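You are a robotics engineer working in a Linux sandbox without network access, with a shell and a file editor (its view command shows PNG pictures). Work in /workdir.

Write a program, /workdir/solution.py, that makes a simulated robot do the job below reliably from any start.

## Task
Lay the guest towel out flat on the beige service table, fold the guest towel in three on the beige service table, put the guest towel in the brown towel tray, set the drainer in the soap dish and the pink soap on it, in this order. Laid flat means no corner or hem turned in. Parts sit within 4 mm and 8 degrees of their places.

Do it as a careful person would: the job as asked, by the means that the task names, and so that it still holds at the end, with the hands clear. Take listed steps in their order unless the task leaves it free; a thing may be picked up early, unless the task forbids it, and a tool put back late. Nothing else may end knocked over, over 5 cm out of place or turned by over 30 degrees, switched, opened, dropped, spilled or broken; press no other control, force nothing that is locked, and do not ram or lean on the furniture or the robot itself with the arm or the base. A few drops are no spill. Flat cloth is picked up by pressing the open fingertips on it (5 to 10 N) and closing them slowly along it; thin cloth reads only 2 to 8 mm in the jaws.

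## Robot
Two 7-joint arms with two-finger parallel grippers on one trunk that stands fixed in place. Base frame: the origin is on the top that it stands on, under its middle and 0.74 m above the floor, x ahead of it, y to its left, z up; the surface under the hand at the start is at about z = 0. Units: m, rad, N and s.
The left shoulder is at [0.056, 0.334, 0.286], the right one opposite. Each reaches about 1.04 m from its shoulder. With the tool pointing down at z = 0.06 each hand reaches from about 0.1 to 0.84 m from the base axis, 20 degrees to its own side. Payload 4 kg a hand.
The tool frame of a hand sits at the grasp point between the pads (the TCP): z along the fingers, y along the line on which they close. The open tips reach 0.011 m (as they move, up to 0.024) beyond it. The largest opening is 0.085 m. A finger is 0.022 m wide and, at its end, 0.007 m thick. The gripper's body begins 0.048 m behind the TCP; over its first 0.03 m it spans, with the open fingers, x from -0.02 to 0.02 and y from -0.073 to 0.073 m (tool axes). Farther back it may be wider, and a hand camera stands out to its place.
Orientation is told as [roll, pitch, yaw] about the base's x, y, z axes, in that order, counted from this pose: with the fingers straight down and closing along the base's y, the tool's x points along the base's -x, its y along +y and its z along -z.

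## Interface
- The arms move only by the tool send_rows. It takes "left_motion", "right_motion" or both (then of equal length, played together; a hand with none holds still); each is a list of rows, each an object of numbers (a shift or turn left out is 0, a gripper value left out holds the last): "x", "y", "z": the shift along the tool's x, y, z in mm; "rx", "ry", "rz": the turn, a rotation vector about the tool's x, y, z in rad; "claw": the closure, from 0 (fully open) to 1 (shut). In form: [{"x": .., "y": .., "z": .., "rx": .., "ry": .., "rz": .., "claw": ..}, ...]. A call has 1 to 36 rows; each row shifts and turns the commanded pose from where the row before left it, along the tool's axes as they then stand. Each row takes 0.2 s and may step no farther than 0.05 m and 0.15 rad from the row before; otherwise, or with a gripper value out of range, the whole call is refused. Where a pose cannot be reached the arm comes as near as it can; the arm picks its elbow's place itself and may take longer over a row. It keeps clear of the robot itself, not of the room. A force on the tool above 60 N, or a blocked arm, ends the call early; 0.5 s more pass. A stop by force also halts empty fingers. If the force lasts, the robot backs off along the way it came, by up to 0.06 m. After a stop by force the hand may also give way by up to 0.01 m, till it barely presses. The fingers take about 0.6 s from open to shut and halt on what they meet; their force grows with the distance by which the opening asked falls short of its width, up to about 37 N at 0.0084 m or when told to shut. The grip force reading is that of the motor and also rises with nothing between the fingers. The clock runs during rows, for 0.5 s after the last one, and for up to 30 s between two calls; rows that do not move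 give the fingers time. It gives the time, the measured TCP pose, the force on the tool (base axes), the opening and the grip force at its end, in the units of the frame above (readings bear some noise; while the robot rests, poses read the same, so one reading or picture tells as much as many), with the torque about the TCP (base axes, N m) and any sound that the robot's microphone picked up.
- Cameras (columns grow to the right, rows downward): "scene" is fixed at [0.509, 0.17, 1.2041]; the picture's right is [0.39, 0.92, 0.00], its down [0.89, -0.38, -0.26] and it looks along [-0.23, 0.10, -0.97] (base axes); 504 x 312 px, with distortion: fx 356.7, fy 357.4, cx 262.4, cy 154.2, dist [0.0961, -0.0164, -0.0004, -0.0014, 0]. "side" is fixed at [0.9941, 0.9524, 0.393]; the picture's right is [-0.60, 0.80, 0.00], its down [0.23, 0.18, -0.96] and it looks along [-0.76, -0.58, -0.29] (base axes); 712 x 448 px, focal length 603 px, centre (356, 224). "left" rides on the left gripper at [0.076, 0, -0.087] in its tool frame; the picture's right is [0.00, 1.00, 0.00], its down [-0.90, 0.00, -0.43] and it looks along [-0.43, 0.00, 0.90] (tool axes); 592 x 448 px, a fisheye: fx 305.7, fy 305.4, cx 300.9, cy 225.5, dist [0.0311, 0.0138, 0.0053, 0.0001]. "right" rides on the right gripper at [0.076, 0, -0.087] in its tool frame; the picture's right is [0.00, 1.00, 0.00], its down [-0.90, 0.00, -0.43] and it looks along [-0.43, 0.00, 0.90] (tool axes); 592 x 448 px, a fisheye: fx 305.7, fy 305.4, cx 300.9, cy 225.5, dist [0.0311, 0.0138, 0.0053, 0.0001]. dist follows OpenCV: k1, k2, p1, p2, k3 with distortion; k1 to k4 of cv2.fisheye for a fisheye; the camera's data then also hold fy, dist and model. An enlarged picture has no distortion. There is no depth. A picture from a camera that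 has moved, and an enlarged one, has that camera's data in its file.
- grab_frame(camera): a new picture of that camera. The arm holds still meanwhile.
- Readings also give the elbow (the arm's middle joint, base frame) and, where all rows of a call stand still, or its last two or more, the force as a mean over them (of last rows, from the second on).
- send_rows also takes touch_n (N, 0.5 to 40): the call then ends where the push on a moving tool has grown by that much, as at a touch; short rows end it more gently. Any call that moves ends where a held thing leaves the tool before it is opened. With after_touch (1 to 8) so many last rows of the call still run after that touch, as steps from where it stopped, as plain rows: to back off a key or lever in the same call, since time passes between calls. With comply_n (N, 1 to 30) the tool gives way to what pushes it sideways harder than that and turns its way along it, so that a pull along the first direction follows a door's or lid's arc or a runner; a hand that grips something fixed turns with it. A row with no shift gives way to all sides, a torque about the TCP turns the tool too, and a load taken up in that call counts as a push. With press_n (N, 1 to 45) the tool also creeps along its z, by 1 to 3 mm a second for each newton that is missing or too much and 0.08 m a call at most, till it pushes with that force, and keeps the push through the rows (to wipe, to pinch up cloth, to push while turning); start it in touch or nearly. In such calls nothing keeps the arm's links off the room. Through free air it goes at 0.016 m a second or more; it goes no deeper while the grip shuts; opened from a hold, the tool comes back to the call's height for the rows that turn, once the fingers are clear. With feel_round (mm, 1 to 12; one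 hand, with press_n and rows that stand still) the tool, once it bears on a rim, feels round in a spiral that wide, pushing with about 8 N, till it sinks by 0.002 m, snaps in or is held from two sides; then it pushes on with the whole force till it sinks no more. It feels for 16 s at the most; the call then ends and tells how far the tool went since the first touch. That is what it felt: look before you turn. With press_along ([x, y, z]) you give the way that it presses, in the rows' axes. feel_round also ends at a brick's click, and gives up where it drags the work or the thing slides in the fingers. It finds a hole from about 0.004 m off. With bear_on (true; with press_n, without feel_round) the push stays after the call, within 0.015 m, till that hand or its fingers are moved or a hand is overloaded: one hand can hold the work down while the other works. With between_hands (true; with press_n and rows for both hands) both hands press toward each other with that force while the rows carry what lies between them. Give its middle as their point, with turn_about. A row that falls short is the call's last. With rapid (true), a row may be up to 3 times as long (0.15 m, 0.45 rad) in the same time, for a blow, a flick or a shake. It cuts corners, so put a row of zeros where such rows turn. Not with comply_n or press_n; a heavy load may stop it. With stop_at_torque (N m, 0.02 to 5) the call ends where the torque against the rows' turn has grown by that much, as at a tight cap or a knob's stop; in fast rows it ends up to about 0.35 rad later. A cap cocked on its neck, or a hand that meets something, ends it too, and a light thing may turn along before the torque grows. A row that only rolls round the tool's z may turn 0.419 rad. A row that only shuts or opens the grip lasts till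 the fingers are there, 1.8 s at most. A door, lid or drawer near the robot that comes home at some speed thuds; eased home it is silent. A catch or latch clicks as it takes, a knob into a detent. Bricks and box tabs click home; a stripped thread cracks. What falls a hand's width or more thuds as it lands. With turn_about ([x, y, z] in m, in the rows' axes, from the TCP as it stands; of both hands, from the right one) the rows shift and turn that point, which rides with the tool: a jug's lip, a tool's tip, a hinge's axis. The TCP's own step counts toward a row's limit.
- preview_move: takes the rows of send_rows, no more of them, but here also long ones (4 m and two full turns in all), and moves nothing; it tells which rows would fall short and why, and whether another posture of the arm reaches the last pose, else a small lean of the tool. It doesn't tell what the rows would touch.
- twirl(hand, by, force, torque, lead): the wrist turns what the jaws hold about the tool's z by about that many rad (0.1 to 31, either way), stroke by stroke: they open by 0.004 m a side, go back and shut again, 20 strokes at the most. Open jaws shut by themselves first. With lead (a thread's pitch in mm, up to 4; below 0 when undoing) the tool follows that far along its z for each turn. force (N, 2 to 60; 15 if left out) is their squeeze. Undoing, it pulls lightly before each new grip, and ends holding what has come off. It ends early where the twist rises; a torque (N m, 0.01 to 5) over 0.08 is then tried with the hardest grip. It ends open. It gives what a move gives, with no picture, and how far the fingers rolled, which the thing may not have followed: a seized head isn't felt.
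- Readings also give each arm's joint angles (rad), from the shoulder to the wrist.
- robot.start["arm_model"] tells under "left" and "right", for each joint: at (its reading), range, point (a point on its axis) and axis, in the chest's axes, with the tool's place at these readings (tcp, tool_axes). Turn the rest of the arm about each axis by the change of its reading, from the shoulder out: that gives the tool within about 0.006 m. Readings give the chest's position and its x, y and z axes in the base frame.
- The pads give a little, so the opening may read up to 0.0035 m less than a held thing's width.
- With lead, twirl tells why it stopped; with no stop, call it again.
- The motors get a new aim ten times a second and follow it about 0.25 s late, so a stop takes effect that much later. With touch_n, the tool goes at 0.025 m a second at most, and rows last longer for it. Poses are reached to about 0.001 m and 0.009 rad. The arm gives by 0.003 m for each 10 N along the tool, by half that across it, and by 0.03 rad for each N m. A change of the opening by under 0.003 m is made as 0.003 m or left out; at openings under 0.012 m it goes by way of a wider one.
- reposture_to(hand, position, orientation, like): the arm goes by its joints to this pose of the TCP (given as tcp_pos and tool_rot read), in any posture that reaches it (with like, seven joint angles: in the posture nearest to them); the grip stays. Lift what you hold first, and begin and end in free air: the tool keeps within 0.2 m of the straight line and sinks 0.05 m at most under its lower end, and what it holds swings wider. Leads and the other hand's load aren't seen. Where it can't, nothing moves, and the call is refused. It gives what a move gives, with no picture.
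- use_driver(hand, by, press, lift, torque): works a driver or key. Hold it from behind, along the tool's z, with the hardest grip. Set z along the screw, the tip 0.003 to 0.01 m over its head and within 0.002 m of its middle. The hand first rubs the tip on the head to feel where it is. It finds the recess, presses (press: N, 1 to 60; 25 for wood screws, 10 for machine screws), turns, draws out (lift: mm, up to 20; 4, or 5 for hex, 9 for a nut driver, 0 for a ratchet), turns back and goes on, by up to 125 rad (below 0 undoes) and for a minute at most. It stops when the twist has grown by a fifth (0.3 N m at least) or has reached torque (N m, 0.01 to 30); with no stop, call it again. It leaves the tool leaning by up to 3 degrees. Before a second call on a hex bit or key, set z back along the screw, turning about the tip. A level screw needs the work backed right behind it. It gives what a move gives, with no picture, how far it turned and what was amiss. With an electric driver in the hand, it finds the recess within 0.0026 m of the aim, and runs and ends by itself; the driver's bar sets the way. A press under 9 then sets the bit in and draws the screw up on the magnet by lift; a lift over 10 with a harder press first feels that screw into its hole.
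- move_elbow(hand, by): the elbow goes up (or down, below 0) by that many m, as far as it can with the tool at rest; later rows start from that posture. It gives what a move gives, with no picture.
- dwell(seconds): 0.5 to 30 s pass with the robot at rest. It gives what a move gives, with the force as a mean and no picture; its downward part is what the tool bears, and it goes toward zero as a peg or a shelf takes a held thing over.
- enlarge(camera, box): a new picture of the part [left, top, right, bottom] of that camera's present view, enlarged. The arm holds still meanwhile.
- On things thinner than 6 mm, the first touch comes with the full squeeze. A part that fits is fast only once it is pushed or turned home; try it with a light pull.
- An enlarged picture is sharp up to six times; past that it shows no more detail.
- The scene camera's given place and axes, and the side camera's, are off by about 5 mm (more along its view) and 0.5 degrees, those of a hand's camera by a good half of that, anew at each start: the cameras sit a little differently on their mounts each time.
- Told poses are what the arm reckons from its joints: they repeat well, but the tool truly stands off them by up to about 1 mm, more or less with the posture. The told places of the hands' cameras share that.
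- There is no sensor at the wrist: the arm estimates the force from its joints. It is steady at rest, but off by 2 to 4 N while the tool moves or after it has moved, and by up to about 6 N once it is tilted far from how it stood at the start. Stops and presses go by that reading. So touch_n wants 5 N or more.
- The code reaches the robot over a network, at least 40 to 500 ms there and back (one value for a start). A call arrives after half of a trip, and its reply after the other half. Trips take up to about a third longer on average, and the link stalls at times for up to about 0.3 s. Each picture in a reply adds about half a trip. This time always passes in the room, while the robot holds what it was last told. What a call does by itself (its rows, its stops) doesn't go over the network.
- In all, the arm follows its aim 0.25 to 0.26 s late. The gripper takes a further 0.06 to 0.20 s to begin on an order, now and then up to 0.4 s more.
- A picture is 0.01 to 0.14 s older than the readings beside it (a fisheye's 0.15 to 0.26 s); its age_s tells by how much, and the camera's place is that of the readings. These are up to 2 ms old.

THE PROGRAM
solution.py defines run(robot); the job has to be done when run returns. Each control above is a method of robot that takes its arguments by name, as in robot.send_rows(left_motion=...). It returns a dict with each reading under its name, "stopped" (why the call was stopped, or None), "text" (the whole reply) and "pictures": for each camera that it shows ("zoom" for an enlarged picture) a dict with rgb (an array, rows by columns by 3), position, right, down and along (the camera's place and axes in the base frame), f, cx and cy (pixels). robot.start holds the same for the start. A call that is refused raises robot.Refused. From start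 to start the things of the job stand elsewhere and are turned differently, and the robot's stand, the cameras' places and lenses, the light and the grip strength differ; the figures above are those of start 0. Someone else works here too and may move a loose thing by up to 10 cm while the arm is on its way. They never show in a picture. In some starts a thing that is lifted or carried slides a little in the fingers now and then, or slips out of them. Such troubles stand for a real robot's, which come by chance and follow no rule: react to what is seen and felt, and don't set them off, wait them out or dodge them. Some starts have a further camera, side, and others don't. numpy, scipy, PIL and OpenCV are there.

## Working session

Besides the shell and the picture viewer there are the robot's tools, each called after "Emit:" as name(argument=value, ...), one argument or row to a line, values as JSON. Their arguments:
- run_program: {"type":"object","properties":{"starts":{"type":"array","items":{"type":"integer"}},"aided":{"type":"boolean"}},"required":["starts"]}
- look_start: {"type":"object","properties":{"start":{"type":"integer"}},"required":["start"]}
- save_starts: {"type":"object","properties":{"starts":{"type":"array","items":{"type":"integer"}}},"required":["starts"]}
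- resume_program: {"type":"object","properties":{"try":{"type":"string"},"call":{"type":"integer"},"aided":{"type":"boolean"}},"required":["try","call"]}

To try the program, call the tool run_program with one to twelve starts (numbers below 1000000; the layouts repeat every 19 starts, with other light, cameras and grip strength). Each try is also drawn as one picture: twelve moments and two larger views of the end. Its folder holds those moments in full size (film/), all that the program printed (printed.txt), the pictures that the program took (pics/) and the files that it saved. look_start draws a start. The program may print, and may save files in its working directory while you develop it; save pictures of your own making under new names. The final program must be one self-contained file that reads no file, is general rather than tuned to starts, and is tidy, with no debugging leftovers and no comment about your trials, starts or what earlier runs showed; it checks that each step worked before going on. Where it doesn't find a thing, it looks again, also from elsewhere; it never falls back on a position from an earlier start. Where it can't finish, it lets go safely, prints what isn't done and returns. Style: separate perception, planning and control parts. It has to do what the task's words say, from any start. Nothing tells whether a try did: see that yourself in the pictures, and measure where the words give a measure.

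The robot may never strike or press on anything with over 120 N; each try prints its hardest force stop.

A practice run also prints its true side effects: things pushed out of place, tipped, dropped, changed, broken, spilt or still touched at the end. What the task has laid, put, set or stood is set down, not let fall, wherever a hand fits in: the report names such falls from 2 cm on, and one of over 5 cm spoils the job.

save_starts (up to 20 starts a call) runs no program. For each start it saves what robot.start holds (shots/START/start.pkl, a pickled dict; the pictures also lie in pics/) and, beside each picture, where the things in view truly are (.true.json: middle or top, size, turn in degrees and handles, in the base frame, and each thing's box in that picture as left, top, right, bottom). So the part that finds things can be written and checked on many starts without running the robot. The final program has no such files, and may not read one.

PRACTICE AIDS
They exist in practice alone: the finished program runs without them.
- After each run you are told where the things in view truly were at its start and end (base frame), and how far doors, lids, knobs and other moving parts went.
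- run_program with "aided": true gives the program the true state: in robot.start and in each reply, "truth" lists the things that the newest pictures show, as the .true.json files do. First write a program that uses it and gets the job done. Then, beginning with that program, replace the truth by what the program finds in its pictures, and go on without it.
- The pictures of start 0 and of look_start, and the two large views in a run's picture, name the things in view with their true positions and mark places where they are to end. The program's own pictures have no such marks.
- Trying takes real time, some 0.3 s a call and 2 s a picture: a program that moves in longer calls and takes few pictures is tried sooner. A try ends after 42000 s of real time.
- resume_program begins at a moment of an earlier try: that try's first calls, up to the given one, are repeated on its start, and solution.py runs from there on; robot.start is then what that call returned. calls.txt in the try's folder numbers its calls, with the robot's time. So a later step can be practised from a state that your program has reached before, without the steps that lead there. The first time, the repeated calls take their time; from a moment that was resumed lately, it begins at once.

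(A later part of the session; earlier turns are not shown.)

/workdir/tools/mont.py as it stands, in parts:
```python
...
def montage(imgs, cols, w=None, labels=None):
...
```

View /workdir/start0/pics/000_scene.png

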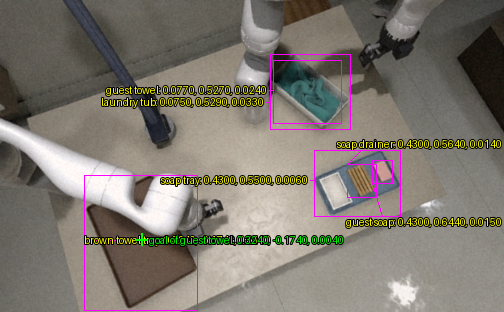

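View /workdir/start0/pics/000_side.png

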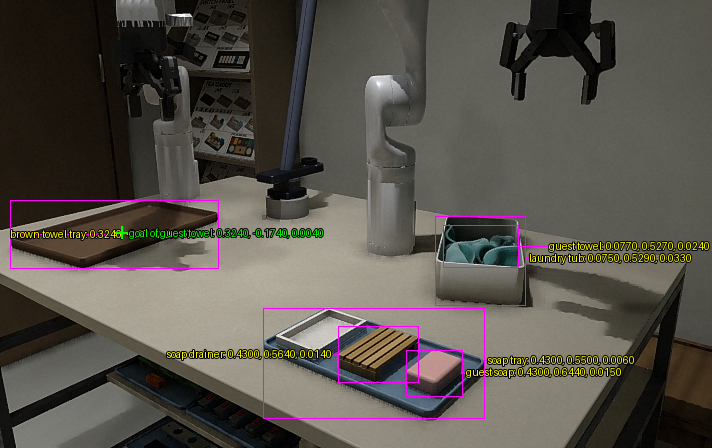

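```bash
cd /workdir; cat tools/mont.py; python3 -c "
import sys; sys.path.insert(0,'tools')
from mont import *
ims=[cv2.imread(f'shots/{i}/pics/000_scene.png') for i in range(19)]
print([None if i is None else i.shape for i in ims])
cv2.imwrite('view/m.jpg',montage(ims,4,480,[str(i) for i in range(19)]),[1,88])
"; ls shots/1/pics; cat shots/1/pics/000_scene.true.json | head -c 3500
```

```text
import cv2, numpy as np
def montage(imgs, cols, w=None, labels=None):
    if w is None: w=imgs[0].shape[1]
    out=[]
    h=int(round(imgs[0].shape[0]*w/imgs[0].shape[1]))
    for k,im in enumerate(imgs):
        if im.ndim==2: im=cv2.cvtColor(im,cv2.COLOR_GRAY2BGR)
        s=min(w/im.shape[1],h/im.shape[0])
        r=cv2.resize(im,(int(im.shape[1]*s),int(im.shape[0]*s)),interpolation=cv2.INTER_AREA if s<1 else cv2.INTER_CUBIC)
        c=np.zeros((h,w,3),np.uint8); c[:r.shape[0],:r.shape[1]]=r
        if labels is not None: cv2.putText(c,str(labels[k]),(4,16),0,0.5,(0,255,255),1)
        out.append(c)
    while len(out)%cols: out.append(np.zeros_like(out[0]))
    return np.vstack([np.hstack(out[i:i+cols]) for i in range(0,len(out),cols)])
[(312, 504, 3), (312, 504, 3), (312, 504, 3), (312, 504, 3), (312, 504, 3), (312, 504, 3), (312, 504, 3), (312, 504, 3), (312, 504, 3), (312, 504, 3), (312, 504, 3), (312, 504, 3), (312, 504, 3), (312, 504, 3), (312, 504, 3), (312, 504, 3), (312, 504, 3), (312, 504, 3), (312, 504, 3)]
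000_left.json
000_left.png
000_left.true.json
000_right.json
000_right.png
000_right.true.json
000_scene.json
000_scene.png
000_scene.true.json
000_side.json
000_side.png
000_side.true.json
{"time_s": 0.0, "things": [{"name": "guest towel", "centre": [0.288, 0.183, 0.024], "corners": [[0.35, 0.286, 0.007], [0.154, 0.185, 0.031], [0.203, 0.074, 0.048], [0.418, 0.199, 0.023]], "top_z": 0.062, "own_corners": [[0.411, 0.2, 0.007], [0.35, 0.286, 0.007], [0.164, 0.192, 0.024], [0.203, 0.074, 0.048]], "lies_open": 0.27, "box": [156, 160, 225, 251]}, {"name": "beige service table", "top": [0.33, -0.15, 0.0], "size": [1.2, 0.78], "yaw": 90.0}, {"name": "towel tray", "top": [0.489, -0.467, 0.004], "size": [0.222, 0.342], "yaw": 72.0}, {"name": "soap drainer", "centre": [0.58, 0.214, 0.014], "size": [0.097, 0.057, 0.02], "yaw": 180.0, "tilt": 0, "foot_top_z": [0.004, 0.024], "box": [171, 93, 192, 125]}, {"name": "guest soap", "centre": [0.58, 0.294, 0.015], "size": [0.066, 0.042, 0.022], "yaw": 180.0, "tilt": 0, "foot_top_z": [0.004, 0.026], "box": [148, 98, 163, 120]}, {"name": "laundry tub", "centre": [0.287, 0.185, 0.033], "size": [0.135, 0.26, 0.065], "yaw": 117.0, "tilt": 0, "foot_top_z": [0.0, 0.065], "box": [147, 156, 228, 256]}, {"name": "soap dish", "centre": [0.58, 0.12, 0.012], "size": [0.11, 0.07, 0.016], "yaw": 180.0, "tilt": 0, "foot_top_z": [0.004, 0.02], "box": [201, 91, 224, 127]}, {"name": "soap tray", "centre": [0.58, 0.2, 0.006], "size": [0.26, 0.14, 0.012], "yaw": 90.0, "tilt": 0, "foot_top_z": [0.0, 0.012], "box": [143, 87, 229, 133]}]}
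```

View /workdir/view/m.jpg

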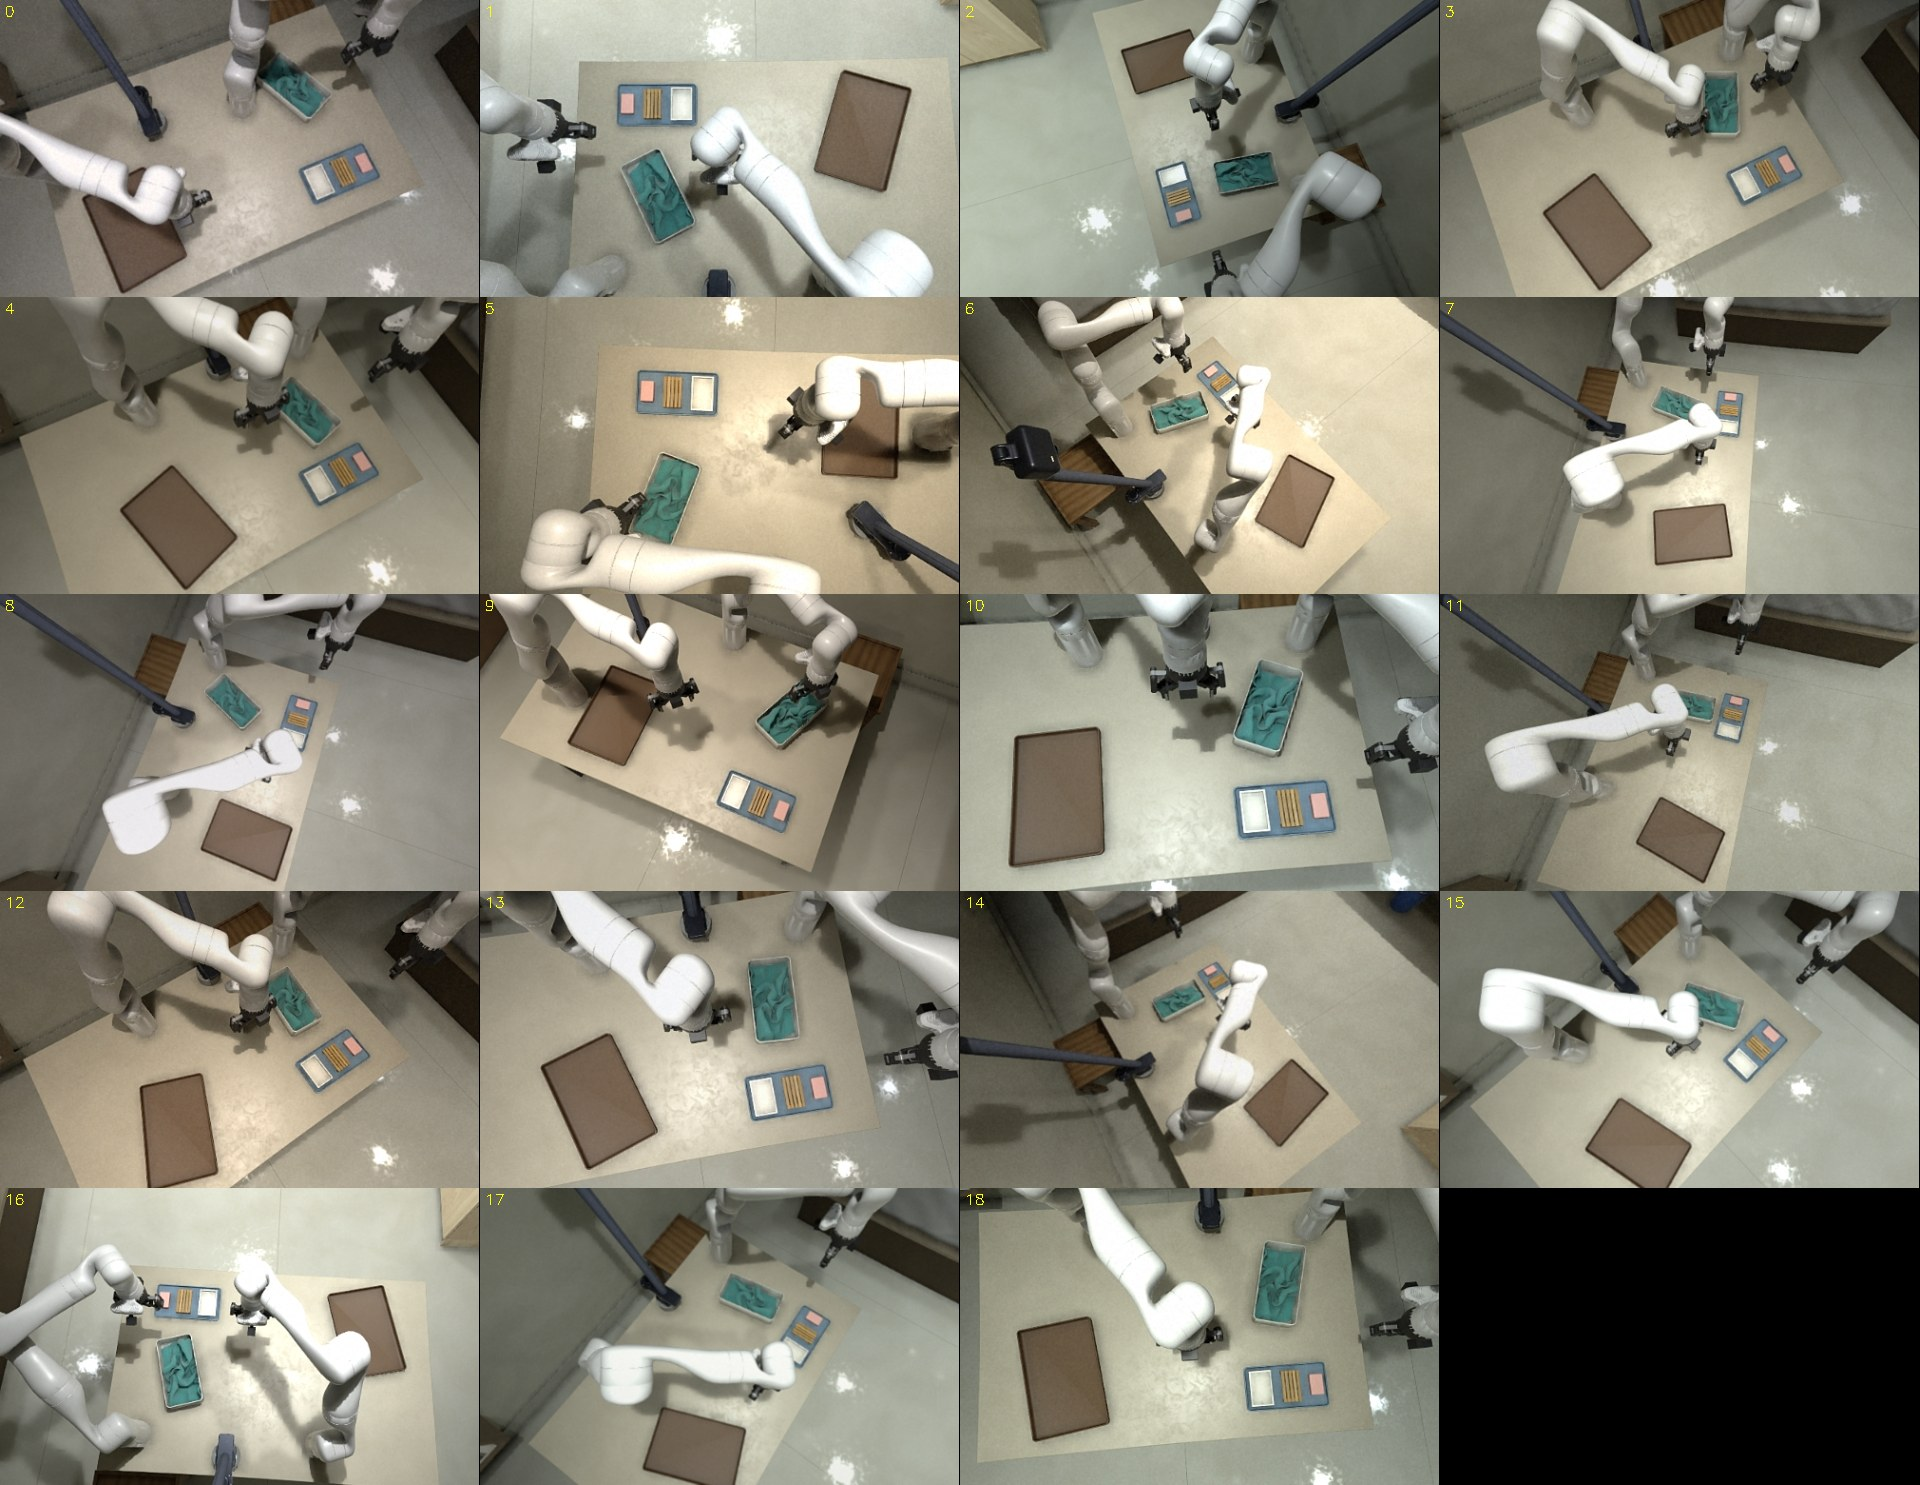

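```bash
cd /workdir; for s in 1 16 3 7; do echo == $s; tail -n 22 runs/009_start$s/printed.txt | cut -c1-330; done; cat runs/009_start1/calls.txt | cut -c1-160
```

```text
== 1
right_wrist_force: [-0.7, -2.4, 0.2]
right_wrist_torque: [0.32, 0.12, 0.07]
right_opening: 0.0853
right_grasp_force: 0.1
right_joint angles: [0.01, 0.19, 0.08, 1.569, -0.014, 1.377, 0.869]
right_elbow: [0.1399, -0.3339, 0.699]
left joints allow a turn about the tool's z of: [3.491, -3.142]
chest position: [-0.0001, 0.0001, 0.2859]
chest axes: [[1.0, 0.0, 0.0], [0.0, 1.0, 0.0], [0.0, 0.0, 1.0]]
stopped in row 21 (left hand): the held thing left the tool; the commanded pose is now the measured one
Traceback (most recent call last):
  File "solution.py", line 201, in run
    g.mv(left=[g.up('left',z=0.2), P(p+[0.03,0],0.57,yaw,0,(0.4,0)), P((0.58,-0.1),0.55,PI-0.5,0,(0.5,-0.4))]); g.show('high'); towel(g)
    ~~~~^^^^^^^^^^^^^^^^^^^^^^^^^^^^^^^^^^^^^^^^^^^^^^^^^^^^^^^^^^^^^^^^^^^^^^^^^^^^^^^^^^^^^^^^^^^^^^^^^^^^^^
  File "solution.py", line 146, in mv
    s.show('SHORT'); print(rep['text']); raise Short()
                                         ^^^^^^^^^^^^^
<run_path>.Short
== 16
right_wrist_force: [0.7, 0.5, 2.0]
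right_wrist_torque: [-0.13, 0.03, -0.05]
right_opening: 0.0851
right_grasp_force: 0.0
right_joint angles: [-0.014, 0.194, 0.052, 1.567, -0.012, 1.381, 0.866]
right_elbow: [0.1409, -0.3358, 0.6989]
left joints allow a turn about the tool's z of: [6.109, -1.745]
right joints allow a turn about the tool's z of: [4.014, -2.269]
chest position: [0.0, 0.0001, 0.2857]
chest axes: [[1.0, 0.0, 0.0], [0.0, 1.0, 0.0], [0.0, 0.0, 1.0]]
Traceback (most recent call last):
  File "solution.py", line 199, in run
    g.mv(left=[P(p,0.15,yaw,0.045), P(p,0.065,yaw,0.045)], right=P((0.45,-0.35),0.33,PI+0.8)); g.look('left')
    ~~~~^^^^^^^^^^^^^^^^^^^^^^^^^^^^^^^^^^^^^^^^^^^^^^^^^^^^^^^^^^^^^^^^^^^^^^^^^^^^^^^^^^^^^
  File "solution.py", line 146, in mv
    s.show('SHORT'); print(rep['text']); raise Short()
                                         ^^^^^^^^^^^^^
<run_path>.Short
== 3
right_wrist_force: [-0.7, -0.4, -0.8]
right_wrist_torque: [0.03, -0.12, -0.03]
right_opening: 0.0852
right_grasp_force: 0.1
right_joint angles: [-0.016, 0.195, 0.047, 1.564, -0.007, 1.382, 0.86]
right_elbow: [0.1419, -0.3369, 0.699]
left joints allow a turn about the tool's z of: [3.142, -4.887]
right joints allow a turn about the tool's z of: [4.014, -2.269]
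chest position: [0.0001, -0.0, 0.2856]
chest axes: [[1.0, 0.0, 0.0], [0.0, 1.0, 0.0], [0.0, 0.0, 1.0]]
Traceback (most recent call last):
  File "solution.py", line 199, in run
    g.mv(left=[P(p,0.15,yaw,0.045), P(p,0.065,yaw,0.045)], right=P((0.45,-0.35),0.33,PI+0.8)); g.look('left')
    ~~~~^^^^^^^^^^^^^^^^^^^^^^^^^^^^^^^^^^^^^^^^^^^^^^^^^^^^^^^^^^^^^^^^^^^^^^^^^^^^^^^^^^^^^
  File "solution.py", line 146, in mv
    s.show('SHORT'); print(rep['text']); raise Short()
                                         ^^^^^^^^^^^^^
<run_path>.Short
== 7
right_wrist_force: [0.0, 0.3, 0.2]
right_wrist_torque: [-0.05, -0.15, 0.0]
right_opening: 0.0851
right_grasp_force: 0.0
right_joint angles: [-0.019, 0.195, 0.044, 1.564, -0.01, 1.384, 0.864]
right_elbow: [0.1421, -0.337, 0.699]
left joints allow a turn about the tool's z of: [5.411, -2.618]
right joints allow a turn about the tool's z of: [4.014, -2.269]
chest position: [0.0001, -0.0001, 0.2858]
chest axes: [[1.0, 0.0, 0.0], [0.0, 1.0, 0.0], [0.0, 0.0, 1.0]]
Traceback (most recent call last):
  File "solution.py", line 199, in run
    g.mv(left=[P(p,0.15,yaw,0.045), P(p,0.065,yaw,0.045)], right=P((0.45,-0.35),0.33,PI+0.8)); g.look('left')
    ~~~~^^^^^^^^^^^^^^^^^^^^^^^^^^^^^^^^^^^^^^^^^^^^^^^^^^^^^^^^^^^^^^^^^^^^^^^^^^^^^^^^^^^^^
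  File "solution.py", line 146, in mv
    s.show('SHORT'); print(rep['text']); raise Short()
                                         ^^^^^^^^^^^^^
<run_path>.Short
1 7.6 s reposture_to
2 15.5 s reposture_to
3 22.4 s send_rows
4 22.6 s grab_frame
5 24.2 s send_rows
6 30.5 s send_rows
7 35.8 s send_rows
```

```bash
cd /workdir; sed -i 's/p = c - 0.09\*u + 0.02\*v; yaw = near(a, natural(.left.,p))/p = c + 0.09*u + 0.022*v; yaw = near(a, natural("left",p))/; s/P(p+\[0.03,0\],0.57,yaw,0,(0.4,0))/P(p,0.57,yaw,0,(0.4,0))/' dev/e7.py; head -8 dev/e7.py; cat dev/base.py dev/base2.py dev/e7.py > solution.py
```

```text
def run(robot):
    g = Ctl(robot); g.home()
    tub = g.thing('laundry tub'); c = np.array(tub['centre'][:2]); a = math.radians(tub['yaw']-90); u, v = u2(a), u2(a+PI/2)
    p = c + 0.09*u + 0.022*v; yaw = near(a, natural("left",p))
    g.mv(left=[P(p,0.15,yaw,0.045), P(p,0.065,yaw,0.045)], right=P((0.45,-0.35),0.33,PI+0.8)); g.look('left')
    g.pinch(['left'])
    g.mv(left=[g.up('left',z=0.2), P(p,0.57,yaw,0,(0.4,0)), P((0.58,-0.1),0.55,PI-0.5,0,(0.5,-0.4))]); g.show('high'); towel(g)
    g.mv(left=[P((0.58,-0.1),0.45,PI-0.5,0,(0.4,-0.3)), P((0.22,-0.08),0.08,PI-0.5,0), P((0.17,-0.08),0.05,PI-0.5,0)], step=0.04)
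```

Emit:
run_program(
  starts=[1,2,3,7],
  aided=true,
)

```text
start 1: the program crashed; ended at 28 s after 7 calls; force stops 0; side effects: none; picture: runs/010_start1/film.png
truly, at the start (base frame, m): guest towel middle [0.288, 0.183, 0.024], its own corners [[0.411, 0.2, 0.007], [0.35, 0.286, 0.007], [0.164, 0.192, 0.024], [0.203, 0.074, 0.048]], 27% lying open; beige service table top [0.33, -0.15, 0.0], turned 90.0 degrees; towel tray top [0.489, -0.467, 0.004], turned 72.0 degrees; soap drainer middle [0.58, 0.214, 0.014], turned 180.0 degrees; guest soap middle [0.58, 0.294, 0.015], turned 180.0 degrees; laundry tub middle [0.287, 0.185, 0.033], turned 117.0 degrees; soap dish middle [0.58, 0.12, 0.012], turned 180.0 degrees; soap tray middle [0.58, 0.2, 0.006], turned 90.0 degrees
truly, at the end (base frame, m): guest towel middle [0.497, 0.026, 0.025], its own corners [[0.624, -0.064, 0.003], [0.554, 0.122, 0.026], [0.556, 0.027, 0.005], [0.516, 0.027, 0.003]], 25% lying open; beige service table top [0.33, -0.15, 0.0], turned 90.0 degrees; towel tray top [0.489, -0.467, 0.004], turned 72.0 degrees; soap drainer middle [0.58, 0.214, 0.014], turned -180.0 degrees; guest soap middle [0.58, 0.294, 0.015], turned -180.0 degrees; brown towel tray middle [0.489, -0.467, 0.011], turned 72.0 degrees
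295, 0.066, 0.333, -0.81]
    right [0.45, -0.3502, 0.3299] [0.005, 0.0, -2.339] F [-1.0, -3.2, 2.4] open 0.0853 g 0.0 q [0.014, 0.19, 0.082, 1.571, -0.012, 1.375, 0.871]
[6] pinch t=23.5 stop=None wall=77
    left [0.3577, 0.2461, 0.039] [0.0, 0.004, -2.67] F [0.1, -1.6, 4.2] open 0.0015 g 43.7 q [0.246, 0.534, -0.035, 2.302, 0.066, 0.304, -0.812]
    right [0.4499, -0.3501, 0.3299] [0.005, 0.0, -2.339] F [-0.9, -3.2, 2.5] open 0.0853 g 0.1 q [0.014, 0.19, 0.082, 1.571, -0.012, 1.375, 0.871]
[7] SHORT t=28.1 stop=stopped in row 20 (left hand): the held thing left the tool; the commanded pose is now the measured one wall=111
    left [0.4967, 0.0268, 0.5563] [0.197, 0.491, 3.049] F [-1.2, -0.5, 1.7] open 0.0 g 31.9 q [0.435, 0.234, -0.33, 0.927, 0.195, 1.478, -0.56]
    right [0.4499, -0.3502, 0.33] [0.005, 0.0, -2.339] F [-1.3, -3.5, 2.3] open 0.0853 g 0.1 q [0.014, 0.19, 0.082, 1.571, -0.012, 1.375, 0.871]
t: 28.1
left_tcp_pos: [0.4967, 0.0268, 0.5563]
left_tool_rot: [0.197, 0.491, 3.049]
left_wrist_force: [-1.2, -0.5, 1.7]
left_wrist_torque: [0.05, -0.16, 0.16]
left_opening: 0.0
left_grasp_force: 31.9
left_joint angles: [0.435, 0.234, -0.33, 0.927, 0.195, 1.478, -0.56]
left_elbow: [0.1491, 0.2952, 0.6961]
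right_tcp_pos: [0.4499, -0.3502, 0.33]
right_tool_rot: [0.005, 0.0, -2.339]
right_wrist_force: [-1.3, -3.5, 2.3]
right_wrist_torque: [0.45, 0.14, -0.13]
right_opening: 0.0853
right_grasp_force: 0.1
right_joint angles: [0.014, 0.19, 0.082, 1.571, -0.012, 1.375, 0.871]
right_elbow: [0.1399, -0.334, 0.6989]
left joints allow a turn about the tool's z of: [3.84, -2.618]
chest position: [-0.0001, 0.0001, 0.2859]
chest axes: [[1.0, -0.0001, 0.0], [0.0001, 1.0, 0.0], [0.0, 0.0, 1.0]]
stopped in row 20 (left hand): the held thing left the tool; the commanded pose is now the measured one
Traceback (most recent call last):
  File "solution.py", line 201, in run
    g.mv(left=[g.up('left',z=0.2), P(p,0.57,yaw,0,(0.4,0)), P((0.58,-0.1),0.55,PI-0.5,0,(0.5,-0.4))]); g.show('high'); towel(g)
    ~~~~^^^^^^^^^^^^^^^^^^^^^^^^^^^^^^^^^^^^^^^^^^^^^^^^^^^^^^^^^^^^^^^^^^^^^^^^^^^^^^^^^^^^^^^^^^^^^
  File "solution.py", line 146, in mv
    s.show('SHORT'); print(rep['text']); raise Short()
                                         ^^^^^^^^^^^^^
<run_path>.Short

start 2: the program crashed; ended at 32 s after 8 calls; force stops 0; side effects: none; picture: runs/010_start2/film.png
truly, at the start (base frame, m): guest towel middle [0.278, 0.201, 0.024], its own corners [[0.39, 0.149, 0.007], [0.385, 0.254, 0.007], [0.179, 0.276, 0.024], [0.147, 0.156, 0.048]], 26% lying open; beige service table top [0.33, -0.15, 0.0], turned 90.0 degrees; towel tray top [0.469, -0.415, 0.004], turned 92.0 degrees; soap drainer middle [0.58, 0.214, 0.014], turned 180.0 degrees; guest soap middle [0.58, 0.294, 0.015], turned 180.0 degrees; laundry tub middle [0.277, 0.203, 0.033], turned 84.0 degrees; soap dish middle [0.58, 0.12, 0.012], turned 180.0 degrees; soap tray middle [0.58, 0.2, 0.006], turned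 90.0 degrees
truly, at the end (base frame, m): guest towel middle [0.43, -0.063, 0.018], its own corners [[0.39, -0.137, 0.003], [0.307, -0.127, 0.028], [0.582, -0.126, 0.03], [0.558, -0.124, 0.003]], 37% lying open; beige service table top [0.33, -0.15, 0.0], turned 90.0 degrees; towel tray top [0.469, -0.415, 0.004], turned 92.0 degrees; soap drainer middle [0.58, 0.214, 0.014], turned 180.0 degrees; guest soap middle [0.58, 0.294, 0.015], turned 180.0 degrees; laundry tub middle [0.277, 0.203, 0.033], turned 84.0 degrees; brown towel tray middle [0.469, -0.415, 0.011], turned 92.0 degrees; soap dish middle [0.58, 0.12, 0.012], turned 180.0 degrees
ft [0.5778, -0.1006, 0.5489] [0.129, 0.628, 2.684] F [0.6, -2.6, -0.8] open 0.0016 g 21.7 q [0.585, 0.545, -0.346, 0.548, 0.271, 1.429, -0.276]
    right [0.4499, -0.35, 0.3303] [0.002, -0.002, -2.34] F [0.8, -0.1, 0.7] open 0.0853 g 0.0 q [-0.003, 0.194, 0.061, 1.567, -0.01, 1.382, 0.867]
   towel  [0.595, -0.128, 0.314] [[0.625, -0.101, 0.323], [0.65, -0.086, 0.484], [0.632, -0.172, 0.14], [0.59, -0.16, 0.078]] open 0.13 top 0.53 sides [0.164 0.355 0.076 0.254] {}
[8] SHORT t=31.9 stop=stopped in row 17 (left hand): the held thing left the tool; the commanded pose is now the measured one wall=143
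    left [0.2178, -0.0798, 0.0792] [-0.003, 0.002, 2.646] F [1.0, -1.7, 1.0] open 0.0 g 17.4 q [0.995, 0.635, -0.305, 1.838, 0.283, 0.714, -0.965]
    right [0.4499, -0.3498, 0.3302] [0.0, -0.002, -2.34] F [0.7, -0.1, 0.7] open 0.0853 g 0.0 q [-0.003, 0.194, 0.061, 1.567, -0.01, 1.382, 0.867]
t: 31.9
left_tcp_pos: [0.2178, -0.0798, 0.0792]
left_tool_rot: [-0.003, 0.002, 2.646]
left_wrist_force: [1.0, -1.7, 1.0]
left_wrist_torque: [0.2, 0.12, 0.0]
left_opening: 0.0
left_grasp_force: 17.4
left_joint angles: [0.995, 0.635, -0.305, 1.838, 0.283, 0.714, -0.965]
left_elbow: [0.2, 0.125, 0.6261]
right_tcp_pos: [0.4499, -0.3498, 0.3302]
right_tool_rot: [0.0, -0.002, -2.34]
right_wrist_force: [0.7, -0.1, 0.7]
right_wrist_torque: [-0.08, 0.06, -0.09]
right_opening: 0.0853
right_grasp_force: 0.0
right_joint angles: [-0.003, 0.194, 0.061, 1.567, -0.01, 1.382, 0.867]
right_elbow: [0.141, -0.336, 0.6989]
left joints allow a turn about the tool's z of: [4.887, -3.142]
chest position: [-0.0001, 0.0001, 0.2858]
chest axes: [[1.0, 0.0, 0.0], [0.0, 1.0, 0.0], [0.0, 0.0, 1.0]]
stopped in row 17 (left hand): the held thing left the tool; the commanded pose is now the measured one
Traceback (most recent call last):
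  File "solution.py", line 202, in run
    g.mv(left=[P((0.58,-0.1),0.45,PI-0.5,0,(0.4,-0.3)), P((0.22,-0.08),0.08,PI-0.5,0), P((0.17,-0.08),0.05,PI-0.5,0)], step=0.04)
    ~~~~^^^^^^^^^^^^^^^^^^^^^^^^^^^^^^^^^^^^^^^^^^^^^^^^^^^^^^^^^^^^^^^^^^^^^^^^^^^^^^^^^^^^^^^^^^^^^^^^^^^^^^^^^^^^^^^^^^^^^^^^^
  File "solution.py", line 146, in mv
    s.show('SHORT'); print(rep['text']); raise Short()
                                         ^^^^^^^^^^^^^
<run_path>.Short

start 3: the program crashed; ended at 47 s after 15 calls; force stops 0; side effects: guest towel is still touched; picture: runs/010_start3/film.png
truly, at the start (base frame, m): guest towel middle [0.264, 0.175, 0.024], its own corners [[0.352, 0.087, 0.007], [0.383, 0.188, 0.007], [0.196, 0.279, 0.024], [0.125, 0.176, 0.048]], 27% lying open; beige service table top [0.33, -0.15, 0.0], turned 90.0 degrees; towel tray top [0.495, -0.434, 0.004], turned 105.0 degrees; soap drainer middle [0.58, 0.214, 0.014], turned 180.0 degrees; guest soap middle [0.58, 0.294, 0.015], turned 180.0 degrees; laundry tub middle [0.264, 0.177, 0.033], turned 64.0 degrees; soap dish middle [0.58, 0.12, 0.012], turned 180.0 degrees; soap tray middle [0.58, 0.2, 0.006], turned 90.0 degrees
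truly, at the end (base frame, m): guest towel middle [0.363, -0.054, 0.02], its own corners [[0.314, -0.179, 0.003], [0.205, -0.125, 0.009], [0.543, -0.098, 0.021], [0.496, -0.03, 0.003]], 41% lying open; beige service table top [0.33, -0.15, 0.0], turned 90.0 degrees; towel tray top [0.495, -0.434, 0.004], turned 105.0 degrees; soap drainer middle [0.58, 0.214, 0.014], turned 180.0 degrees; guest soap middle [0.58, 0.294, 0.015], turned 180.0 degrees; soap dish middle [0.58, 0.12, 0.012], turned 180.0 degrees; soap tray middle [0.58, 0.2, 0.006], turned 90.0 degrees; laundry tub middle [0.264, 0.177, 0.033], turned 64.0 degrees; brown towel tray middle [0.495, -0.434, 0.011], turned 105.0 degrees
 0.941, -0.213, 1.319, 0.216, 0.908, 1.405]
[14] pinch t=46.1 stop=None wall=263
    left [0.1696, -0.0786, 0.0474] [-0.004, 0.0, 2.639] F [2.9, 1.3, -0.4] open 0.0 g 26.2 q [1.1, 0.677, -0.302, 1.915, 0.339, 0.602, -1.119]
    right [0.5365, -0.0018, 0.0345] [-0.002, 0.005, -0.984] F [-2.0, -2.2, 5.7] open 0.006 g 3.9 q [0.485, 0.935, -0.216, 1.325, 0.215, 0.906, 1.408]
span 0.3623414137748787
[15] SHORT t=47.3 stop=stopped in row 3 (left hand): the held thing left the tool; the commanded pose is now the measured one wall=274
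    left [0.1695, -0.079, 0.1234] [-0.002, 0.0, 2.641] F [0.6, 1.7, -2.4] open 0.0 g 25.9 q [1.049, 0.534, -0.37, 1.847, 0.258, 0.81, -1.051]
    right [0.5361, -0.002, 0.1184] [-0.002, -0.003, -0.983] F [-0.3, -0.3, -0.6] open 0.0029 g 35.9 q [0.478, 0.82, -0.243, 1.26, 0.202, 1.086, 1.417]
t: 47.3
left_tcp_pos: [0.1695, -0.079, 0.1234]
left_tool_rot: [-0.002, 0.0, 2.641]
left_wrist_force: [0.6, 1.7, -2.4]
left_wrist_torque: [-0.36, 0.15, -0.19]
left_opening: 0.0
left_grasp_force: 25.9
left_joint angles: [1.049, 0.534, -0.37, 1.847, 0.258, 0.81, -1.051]
left_elbow: [0.171, 0.1489, 0.649]
right_tcp_pos: [0.5361, -0.002, 0.1184]
right_tool_rot: [-0.002, -0.003, -0.983]
right_wrist_force: [-0.3, -0.3, -0.6]
right_wrist_torque: [0.17, -0.07, -0.11]
right_opening: 0.0029
right_grasp_force: 35.9
right_joint angles: [0.478, 0.82, -0.243, 1.26, 0.202, 1.086, 1.417]
right_elbow: [0.335, -0.1938, 0.5742]
left joints allow a turn about the tool's z of: [4.887, -2.967]
right joints allow a turn about the tool's z of: [3.84, -2.094]
chest position: [0.0001, -0.0, 0.2856]
chest axes: [[1.0, 0.0, 0.0], [0.0, 1.0, 0.0], [0.0, 0.0, 1.0]]
stopped in row 3 (left hand): the held thing left the tool; the commanded pose is now the measured one
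Traceback (most recent call last):
  File "solution.py", line 210, in run
    g.mv(left=[g.up('left',z=0.15), P(l+0.18*n,0.32,yl,0)], right=[g.up('right',z=0.15), P(r+0.18*n,0.32,yr,0)]); g.show('diag'); g.grab('side'); towel(g)
    ~~~~^^^^^^^^^^^^^^^^^^^^^^^^^^^^^^^^^^^^^^^^^^^^^^^^^^^^^^^^^^^^^^^^^^^^^^^^^^^^^^^^^^^^^^^^^^^^^^^^^^^^^^^^
  File "solution.py", line 146, in mv
    s.show('SHORT'); print(rep['text']); raise Short()
                                         ^^^^^^^^^^^^^
<run_path>.Short

start 7: the program ran to its end; ended at 58 s after 21 calls; force stops 0; side effects: none; picture: runs/010_start7/film.png
truly, at the start (base frame, m): guest towel middle [0.306, 0.186, 0.024], its own corners [[0.411, 0.119, 0.007], [0.42, 0.224, 0.007], [0.218, 0.273, 0.024], [0.17, 0.158, 0.048]], 27% lying open; beige service table top [0.33, -0.15, 0.0], turned 90.0 degrees; towel tray top [0.466, -0.427, 0.004], turned 104.0 degrees; soap drainer middle [0.58, 0.214, 0.014], turned 180.0 degrees; guest soap middle [0.58, 0.294, 0.015], turned 180.0 degrees; laundry tub middle [0.306, 0.188, 0.033], turned 76.0 degrees; soap tray middle [0.58, 0.2, 0.006], turned 90.0 degrees; soap dish middle [0.58, 0.12, 0.012], turned 180.0 degrees; brown towel tray middle [0.466, -0.427, 0.011], turned 104.0 degrees
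truly, at the end (base frame, m): guest towel middle [0.583, -0.139, 0.014], its own corners [[0.481, -0.203, 0.003], [0.461, -0.092, 0.009], [0.596, -0.272, 0.003], [0.643, -0.283, 0.029]], 40% lying open; beige service table top [0.33, -0.15, 0.0], turned 90.0 degrees; towel tray top [0.463, -0.437, 0.004], turned 103.0 degrees; soap drainer middle [0.58, 0.214, 0.014], turned 180.0 degrees; guest soap middle [0.58, 0.294, 0.015], turned 180.0 degrees; laundry tub middle [0.306, 0.188, 0.033], turned 76.0 degrees; soap dish middle [0.58, 0.12, 0.012], turned 180.0 degrees; soap tray middle [0.58, 0.2, 0.006], turned 90.0 degrees
.471], [0.617, -0.194, 0.143], [0.601, -0.182, 0.082]] open 0.11 top 0.531 sides [0.143 0.341 0.064 0.26 ] {}
     tip [ 0.297 -0.187] 76
     tip [ 0.312 -0.147] 119
     tip [ 0.525 -0.129] 124
     tip [ 0.542 -0.11 ] 131
     tip [ 0.552 -0.038] 86
     tip [ 0.159 -0.05 ] 116
     tip [ 0.154 -0.119] 90
   towel  [0.347, -0.071, 0.014] [[0.298, -0.185, 0.003], [0.223, -0.124, 0.01], [0.516, -0.118, 0.016], [0.532, -0.111, 0.003]] open 0.36 top 0.041 sides [0.097 0.293 0.022 0.245] {}
[13] touch t=41.7 stop=stopped in row 4 (right hand): the force on the tool changed by as much as was asked; the commanded pose now lies on the row's line, as far along as the tool got wall=199
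    left [0.1698, -0.0806, 0.0493] [-0.005, 0.0, 2.637] F [0.8, -0.9, 0.3] open 0.0 g 17.9 q [1.138, 0.667, -0.246, 1.906, 0.274, 0.604, -1.059]
    right [0.5408, -0.0458, 0.0318] [0.004, 0.003, 2.204] F [0.0, 2.1, 4.0] open 0.0495 g 0.7 q [0.686, 0.895, 0.276, 1.426, -0.279, 0.862, -1.262]
[14] pinch t=43.7 stop=None wall=215
    left [0.1698, -0.0805, 0.0493] [-0.005, 0.0, 2.637] F [0.7, -0.9, 0.3] open 0.0 g 17.5 q [1.138, 0.667, -0.246, 1.906, 0.274, 0.604, -1.059]
    right [0.5401, -0.0462, 0.0336] [0.009, 0.002, 2.201] F [-1.6, 0.8, 6.3] open 0.0063 g 13.5 q [0.686, 0.894, 0.278, 1.422, -0.279, 0.873, -1.265]
span 0.36036756894045147
[15] diag t=47.1 stop=None wall=238
    left [0.3677, 0.0771, 0.32] [-0.005, -0.003, 2.138] F [0.2, -1.0, 0.8] open 0.0 g 18.1 q [0.421, 0.241, -0.346, 1.557, 0.089, 1.361, 0.227]
    right [0.6639, -0.1274, 0.3183] [0.0, 0.003, 1.702] F [0.0, 0.6, -1.4] open 0.0059 g 13.0 q [0.4, 0.922, 0.419, 0.379, -0.34, 1.868, -1.679]
   towel  [0.6, -0.106, 0.106] [[0.481, -0.203, 0.003], [0.461, -0.092, 0.009], [0.665, -0.208, 0.175], [0.702, -0.169, 0.224]] open 0.3 top 0.307 sides [0.113 0.287 0.073 0.314] {}
[17] laid t=50.5 stop=None wall=266
    left [0.2643, -0.0688, 0.0481] [-0.005, -0.003, 2.14] F [0.3, -0.3, 1.6] open 0.0 g 17.8 q [0.925, 0.705, -0.26, 1.827, 0.284, 0.651, -0.351]
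    right [0.5605, -0.2744, 0.0367] [-0.003, 0.0, 1.709] F [0.5, 4.0, 3.7] open 0.0053 g 22.0 q [0.319, 0.799, 0.34, 1.656, -0.363, 0.745, -1.237]
     tip [ 0.641 -0.292] 110
     tip [ 0.7   -0.129] 119
     tip [ 0.429 -0.021] 89
     tip [ 0.477 -0.2  ] 84
     tip [ 0.545 -0.301] 77
   towel  [0.583, -0.139, 0.014] [[0.481, -0.203, 0.003], [0.461, -0.092, 0.009], [0.596, -0.272, 0.003], [0.643, -0.283, 0.029]] open 0.4 top 0.042 sides [0.113 0.225 0.055 0.183] {}
```

```bash
cd /workdir; for s in 1 2 3 7; do echo == $s; grep -E "^\[|left \[|right \[|towel" runs/010_start$s/printed.txt | sed -E 's/ q \[.*//; s/stop=stopped in/S/' | cut -c1-170; done
```

```text
== 1
[5] touch t=20.0 S row 5 (left hand): the force on the tool changed by as much as was asked; the commanded pose now lies on the row's line, as far along as the tool got w
    left [0.3575, 0.2456, 0.0463] [-0.002, 0.004, -2.672] F [0.5, -2.3, 1.0] open 0.0453 g 0.1
    right [0.45, -0.3502, 0.3299] [0.005, 0.0, -2.339] F [-1.0, -3.2, 2.4] open 0.0853 g 0.0
[6] pinch t=23.5 stop=None wall=77
    left [0.3577, 0.2461, 0.039] [0.0, 0.004, -2.67] F [0.1, -1.6, 4.2] open 0.0015 g 43.7
    right [0.4499, -0.3501, 0.3299] [0.005, 0.0, -2.339] F [-0.9, -3.2, 2.5] open 0.0853 g 0.1
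[7] SHORT t=28.1 S row 20 (left hand): the held thing left the tool; the commanded pose is now the measured one wall=111
    left [0.4967, 0.0268, 0.5563] [0.197, 0.491, 3.049] F [-1.2, -0.5, 1.7] open 0.0 g 31.9
    right [0.4499, -0.3502, 0.33] [0.005, 0.0, -2.339] F [-1.3, -3.5, 2.3] open 0.0853 g 0.1
    g.mv(left=[g.up('left',z=0.2), P(p,0.57,yaw,0,(0.4,0)), P((0.58,-0.1),0.55,PI-0.5,0,(0.5,-0.4))]); g.show('high'); towel(g)
== 2
[5] touch t=20.3 S row 5 (left hand): the force on the tool changed by as much as was asked; the commanded pose now lies on the row's line, as far along as the tool got w
    left [0.369, 0.2154, 0.0458] [0.002, 0.0, 3.035] F [0.6, -0.4, 0.5] open 0.0456 g 0.1
    right [0.4499, -0.3498, 0.3302] [0.0, -0.002, -2.34] F [0.7, 0.0, 0.5] open 0.0853 g 0.0
[6] pinch t=22.8 stop=None wall=78
    left [0.3701, 0.2156, 0.0384] [0.003, 0.005, 3.035] F [1.5, -0.8, 4.6] open 0.0024 g 22.1
    right [0.4499, -0.3498, 0.3302] [0.0, -0.002, -2.34] F [0.8, 0.1, 0.7] open 0.0853 g 0.1
[7] high t=28.0 stop=None wall=115
    left [0.5778, -0.1006, 0.5489] [0.129, 0.628, 2.684] F [0.6, -2.6, -0.8] open 0.0016 g 21.7
    right [0.4499, -0.35, 0.3303] [0.002, -0.002, -2.34] F [0.8, -0.1, 0.7] open 0.0853 g 0.0
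   towel  [0.595, -0.128, 0.314] [[0.625, -0.101, 0.323], [0.65, -0.086, 0.484], [0.632, -0.172, 0.14], [0.59, -0.16, 0.078]] open 0.13 top 0.53 sides [0.164 0.355 0.076 
[8] SHORT t=31.9 S row 17 (left hand): the held thing left the tool; the commanded pose is now the measured one wall=143
    left [0.2178, -0.0798, 0.0792] [-0.003, 0.002, 2.646] F [1.0, -1.7, 1.0] open 0.0 g 17.4
    right [0.4499, -0.3498, 0.3302] [0.0, -0.002, -2.34] F [0.7, -0.1, 0.7] open 0.0853 g 0.0
== 3
[5] touch t=19.9 S row 5 (left hand): the force on the tool changed by as much as was asked; the commanded pose now lies on the row's line, as far along as the tool got w
    left [0.3551, 0.1575, 0.0459] [-0.004, 0.002, 2.693] F [1.3, 0.4, -0.5] open 0.0451 g 0.1
    right [0.4503, -0.35, 0.3299] [0.0, 0.002, -2.34] F [0.1, -0.3, -0.5] open 0.0852 g 0.1
[6] pinch t=23.4 stop=None wall=84
    left [0.3562, 0.1565, 0.0361] [-0.002, 0.007, 2.684] F [4.0, 0.2, 5.8] open 0.0019 g 36.0
    right [0.4502, -0.35, 0.3299] [0.0, 0.002, -2.34] F [0.1, -0.3, -0.5] open 0.0852 g 0.0
[7] high t=28.3 stop=None wall=119
    left [0.5786, -0.1001, 0.5481] [0.131, 0.63, 2.684] F [3.2, -0.1, -1.6] open 0.0017 g 35.4
    right [0.4502, -0.35, 0.33] [0.0, 0.002, -2.34] F [-0.4, -0.4, -0.6] open 0.0852 g 0.0
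   towel  [0.604, -0.135, 0.315] [[0.66, -0.118, 0.332], [0.65, -0.118, 0.475], [0.628, -0.188, 0.141], [0.6, -0.165, 0.078]] open 0.11 top 0.529 sides [0.143 0.342 0.073
   towel  [0.342, -0.064, 0.014] [[0.325, -0.167, 0.009], [0.213, -0.126, 0.016], [0.502, -0.131, 0.019], [0.451, -0.07, 0.003]] open 0.38 top 0.044 sides [0.119 0.289 0.
[13] touch t=40.0 S row 4 (right hand): the force on the tool changed by as much as was asked; the commanded pose now lies on the row's line, as far along as the tool got
    left [0.1697, -0.0786, 0.0476] [-0.004, 0.0, 2.639] F [3.1, 1.3, 0.0] open 0.0017 g 35.4
    right [0.5373, -0.002, 0.0318] [-0.005, 0.002, -0.986] F [-0.4, -0.7, 4.9] open 0.0504 g 1.1
[14] pinch t=46.1 stop=None wall=263
    left [0.1696, -0.0786, 0.0474] [-0.004, 0.0, 2.639] F [2.9, 1.3, -0.4] open 0.0 g 26.2
    right [0.5365, -0.0018, 0.0345] [-0.002, 0.005, -0.984] F [-2.0, -2.2, 5.7] open 0.006 g 3.9
[15] SHORT t=47.3 S row 3 (left hand): the held thing left the tool; the commanded pose is now the measured one wall=274
    left [0.1695, -0.079, 0.1234] [-0.002, 0.0, 2.641] F [0.6, 1.7, -2.4] open 0.0 g 25.9
    right [0.5361, -0.002, 0.1184] [-0.002, -0.003, -0.983] F [-0.3, -0.3, -0.6] open 0.0029 g 35.9
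    g.mv(left=[g.up('left',z=0.15), P(l+0.18*n,0.32,yl,0)], right=[g.up('right',z=0.15), P(r+0.18*n,0.32,yr,0)]); g.show('diag'); g.grab('side'); towel(g)
== 7
[5] touch t=20.3 S row 5 (left hand): the force on the tool changed by as much as was asked; the commanded pose now lies on the row's line, as far along as the tool got w
    left [0.3988, 0.1872, 0.0454] [-0.002, 0.002, 2.901] F [1.1, -1.0, 0.1] open 0.0446 g 0.1
    right [0.4496, -0.3499, 0.3301] [0.0, -0.002, -2.342] F [-0.8, 0.7, 0.7] open 0.0851 g 0.0
[6] pinch t=23.2 stop=None wall=75
    left [0.3991, 0.1875, 0.0377] [-0.002, 0.004, 2.901] F [3.3, -0.2, 5.2] open 0.0023 g 21.9
    right [0.4496, -0.3499, 0.3301] [0.0, -0.002, -2.342] F [-1.1, 0.6, 0.7] open 0.0851 g 0.0
[7] high t=28.2 stop=None wall=109
    left [0.5791, -0.1002, 0.5488] [0.129, 0.628, 2.682] F [1.7, -1.2, 0.7] open 0.0017 g 21.9
    right [0.4496, -0.35, 0.3302] [0.0, -0.002, -2.342] F [-1.0, 0.7, 0.8] open 0.0851 g 0.3
   towel  [0.601, -0.14, 0.317] [[0.653, -0.119, 0.329], [0.645, -0.105, 0.471], [0.617, -0.194, 0.143], [0.601, -0.182, 0.082]] open 0.11 top 0.531 sides [0.143 0.341 0.
   towel  [0.347, -0.071, 0.014] [[0.298, -0.185, 0.003], [0.223, -0.124, 0.01], [0.516, -0.118, 0.016], [0.532, -0.111, 0.003]] open 0.36 top 0.041 sides [0.097 0.293 0.
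[13] touch t=41.7 S row 4 (right hand): the force on the tool changed by as much as was asked; the commanded pose now lies on the row's line, as far along as the tool got
    left [0.1698, -0.0806, 0.0493] [-0.005, 0.0, 2.637] F [0.8, -0.9, 0.3] open 0.0 g 17.9
    right [0.5408, -0.0458, 0.0318] [0.004, 0.003, 2.204] F [0.0, 2.1, 4.0] open 0.0495 g 0.7
[14] pinch t=43.7 stop=None wall=215
    left [0.1698, -0.0805, 0.0493] [-0.005, 0.0, 2.637] F [0.7, -0.9, 0.3] open 0.0 g 17.5
    right [0.5401, -0.0462, 0.0336] [0.009, 0.002, 2.201] F [-1.6, 0.8, 6.3] open 0.0063 g 13.5
[15] diag t=47.1 stop=None wall=238
    left [0.3677, 0.0771, 0.32] [-0.005, -0.003, 2.138] F [0.2, -1.0, 0.8] open 0.0 g 18.1
    right [0.6639, -0.1274, 0.3183] [0.0, 0.003, 1.702] F [0.0, 0.6, -1.4] open 0.0059 g 13.0
   towel  [0.6, -0.106, 0.106] [[0.481, -0.203, 0.003], [0.461, -0.092, 0.009], [0.665, -0.208, 0.175], [0.702, -0.169, 0.224]] open 0.3 top 0.307 sides [0.113 0.287 0.07
[17] laid t=50.5 stop=None wall=266
    left [0.2643, -0.0688, 0.0481] [-0.005, -0.003, 2.14] F [0.3, -0.3, 1.6] open 0.0 g 17.8
    right [0.5605, -0.2744, 0.0367] [-0.003, 0.0, 1.709] F [0.5, 4.0, 3.7] open 0.0053 g 22.0
   towel  [0.583, -0.139, 0.014] [[0.481, -0.203, 0.003], [0.461, -0.092, 0.009], [0.596, -0.272, 0.003], [0.643, -0.283, 0.029]] open 0.4 top 0.042 sides [0.113 0.225 0.
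```

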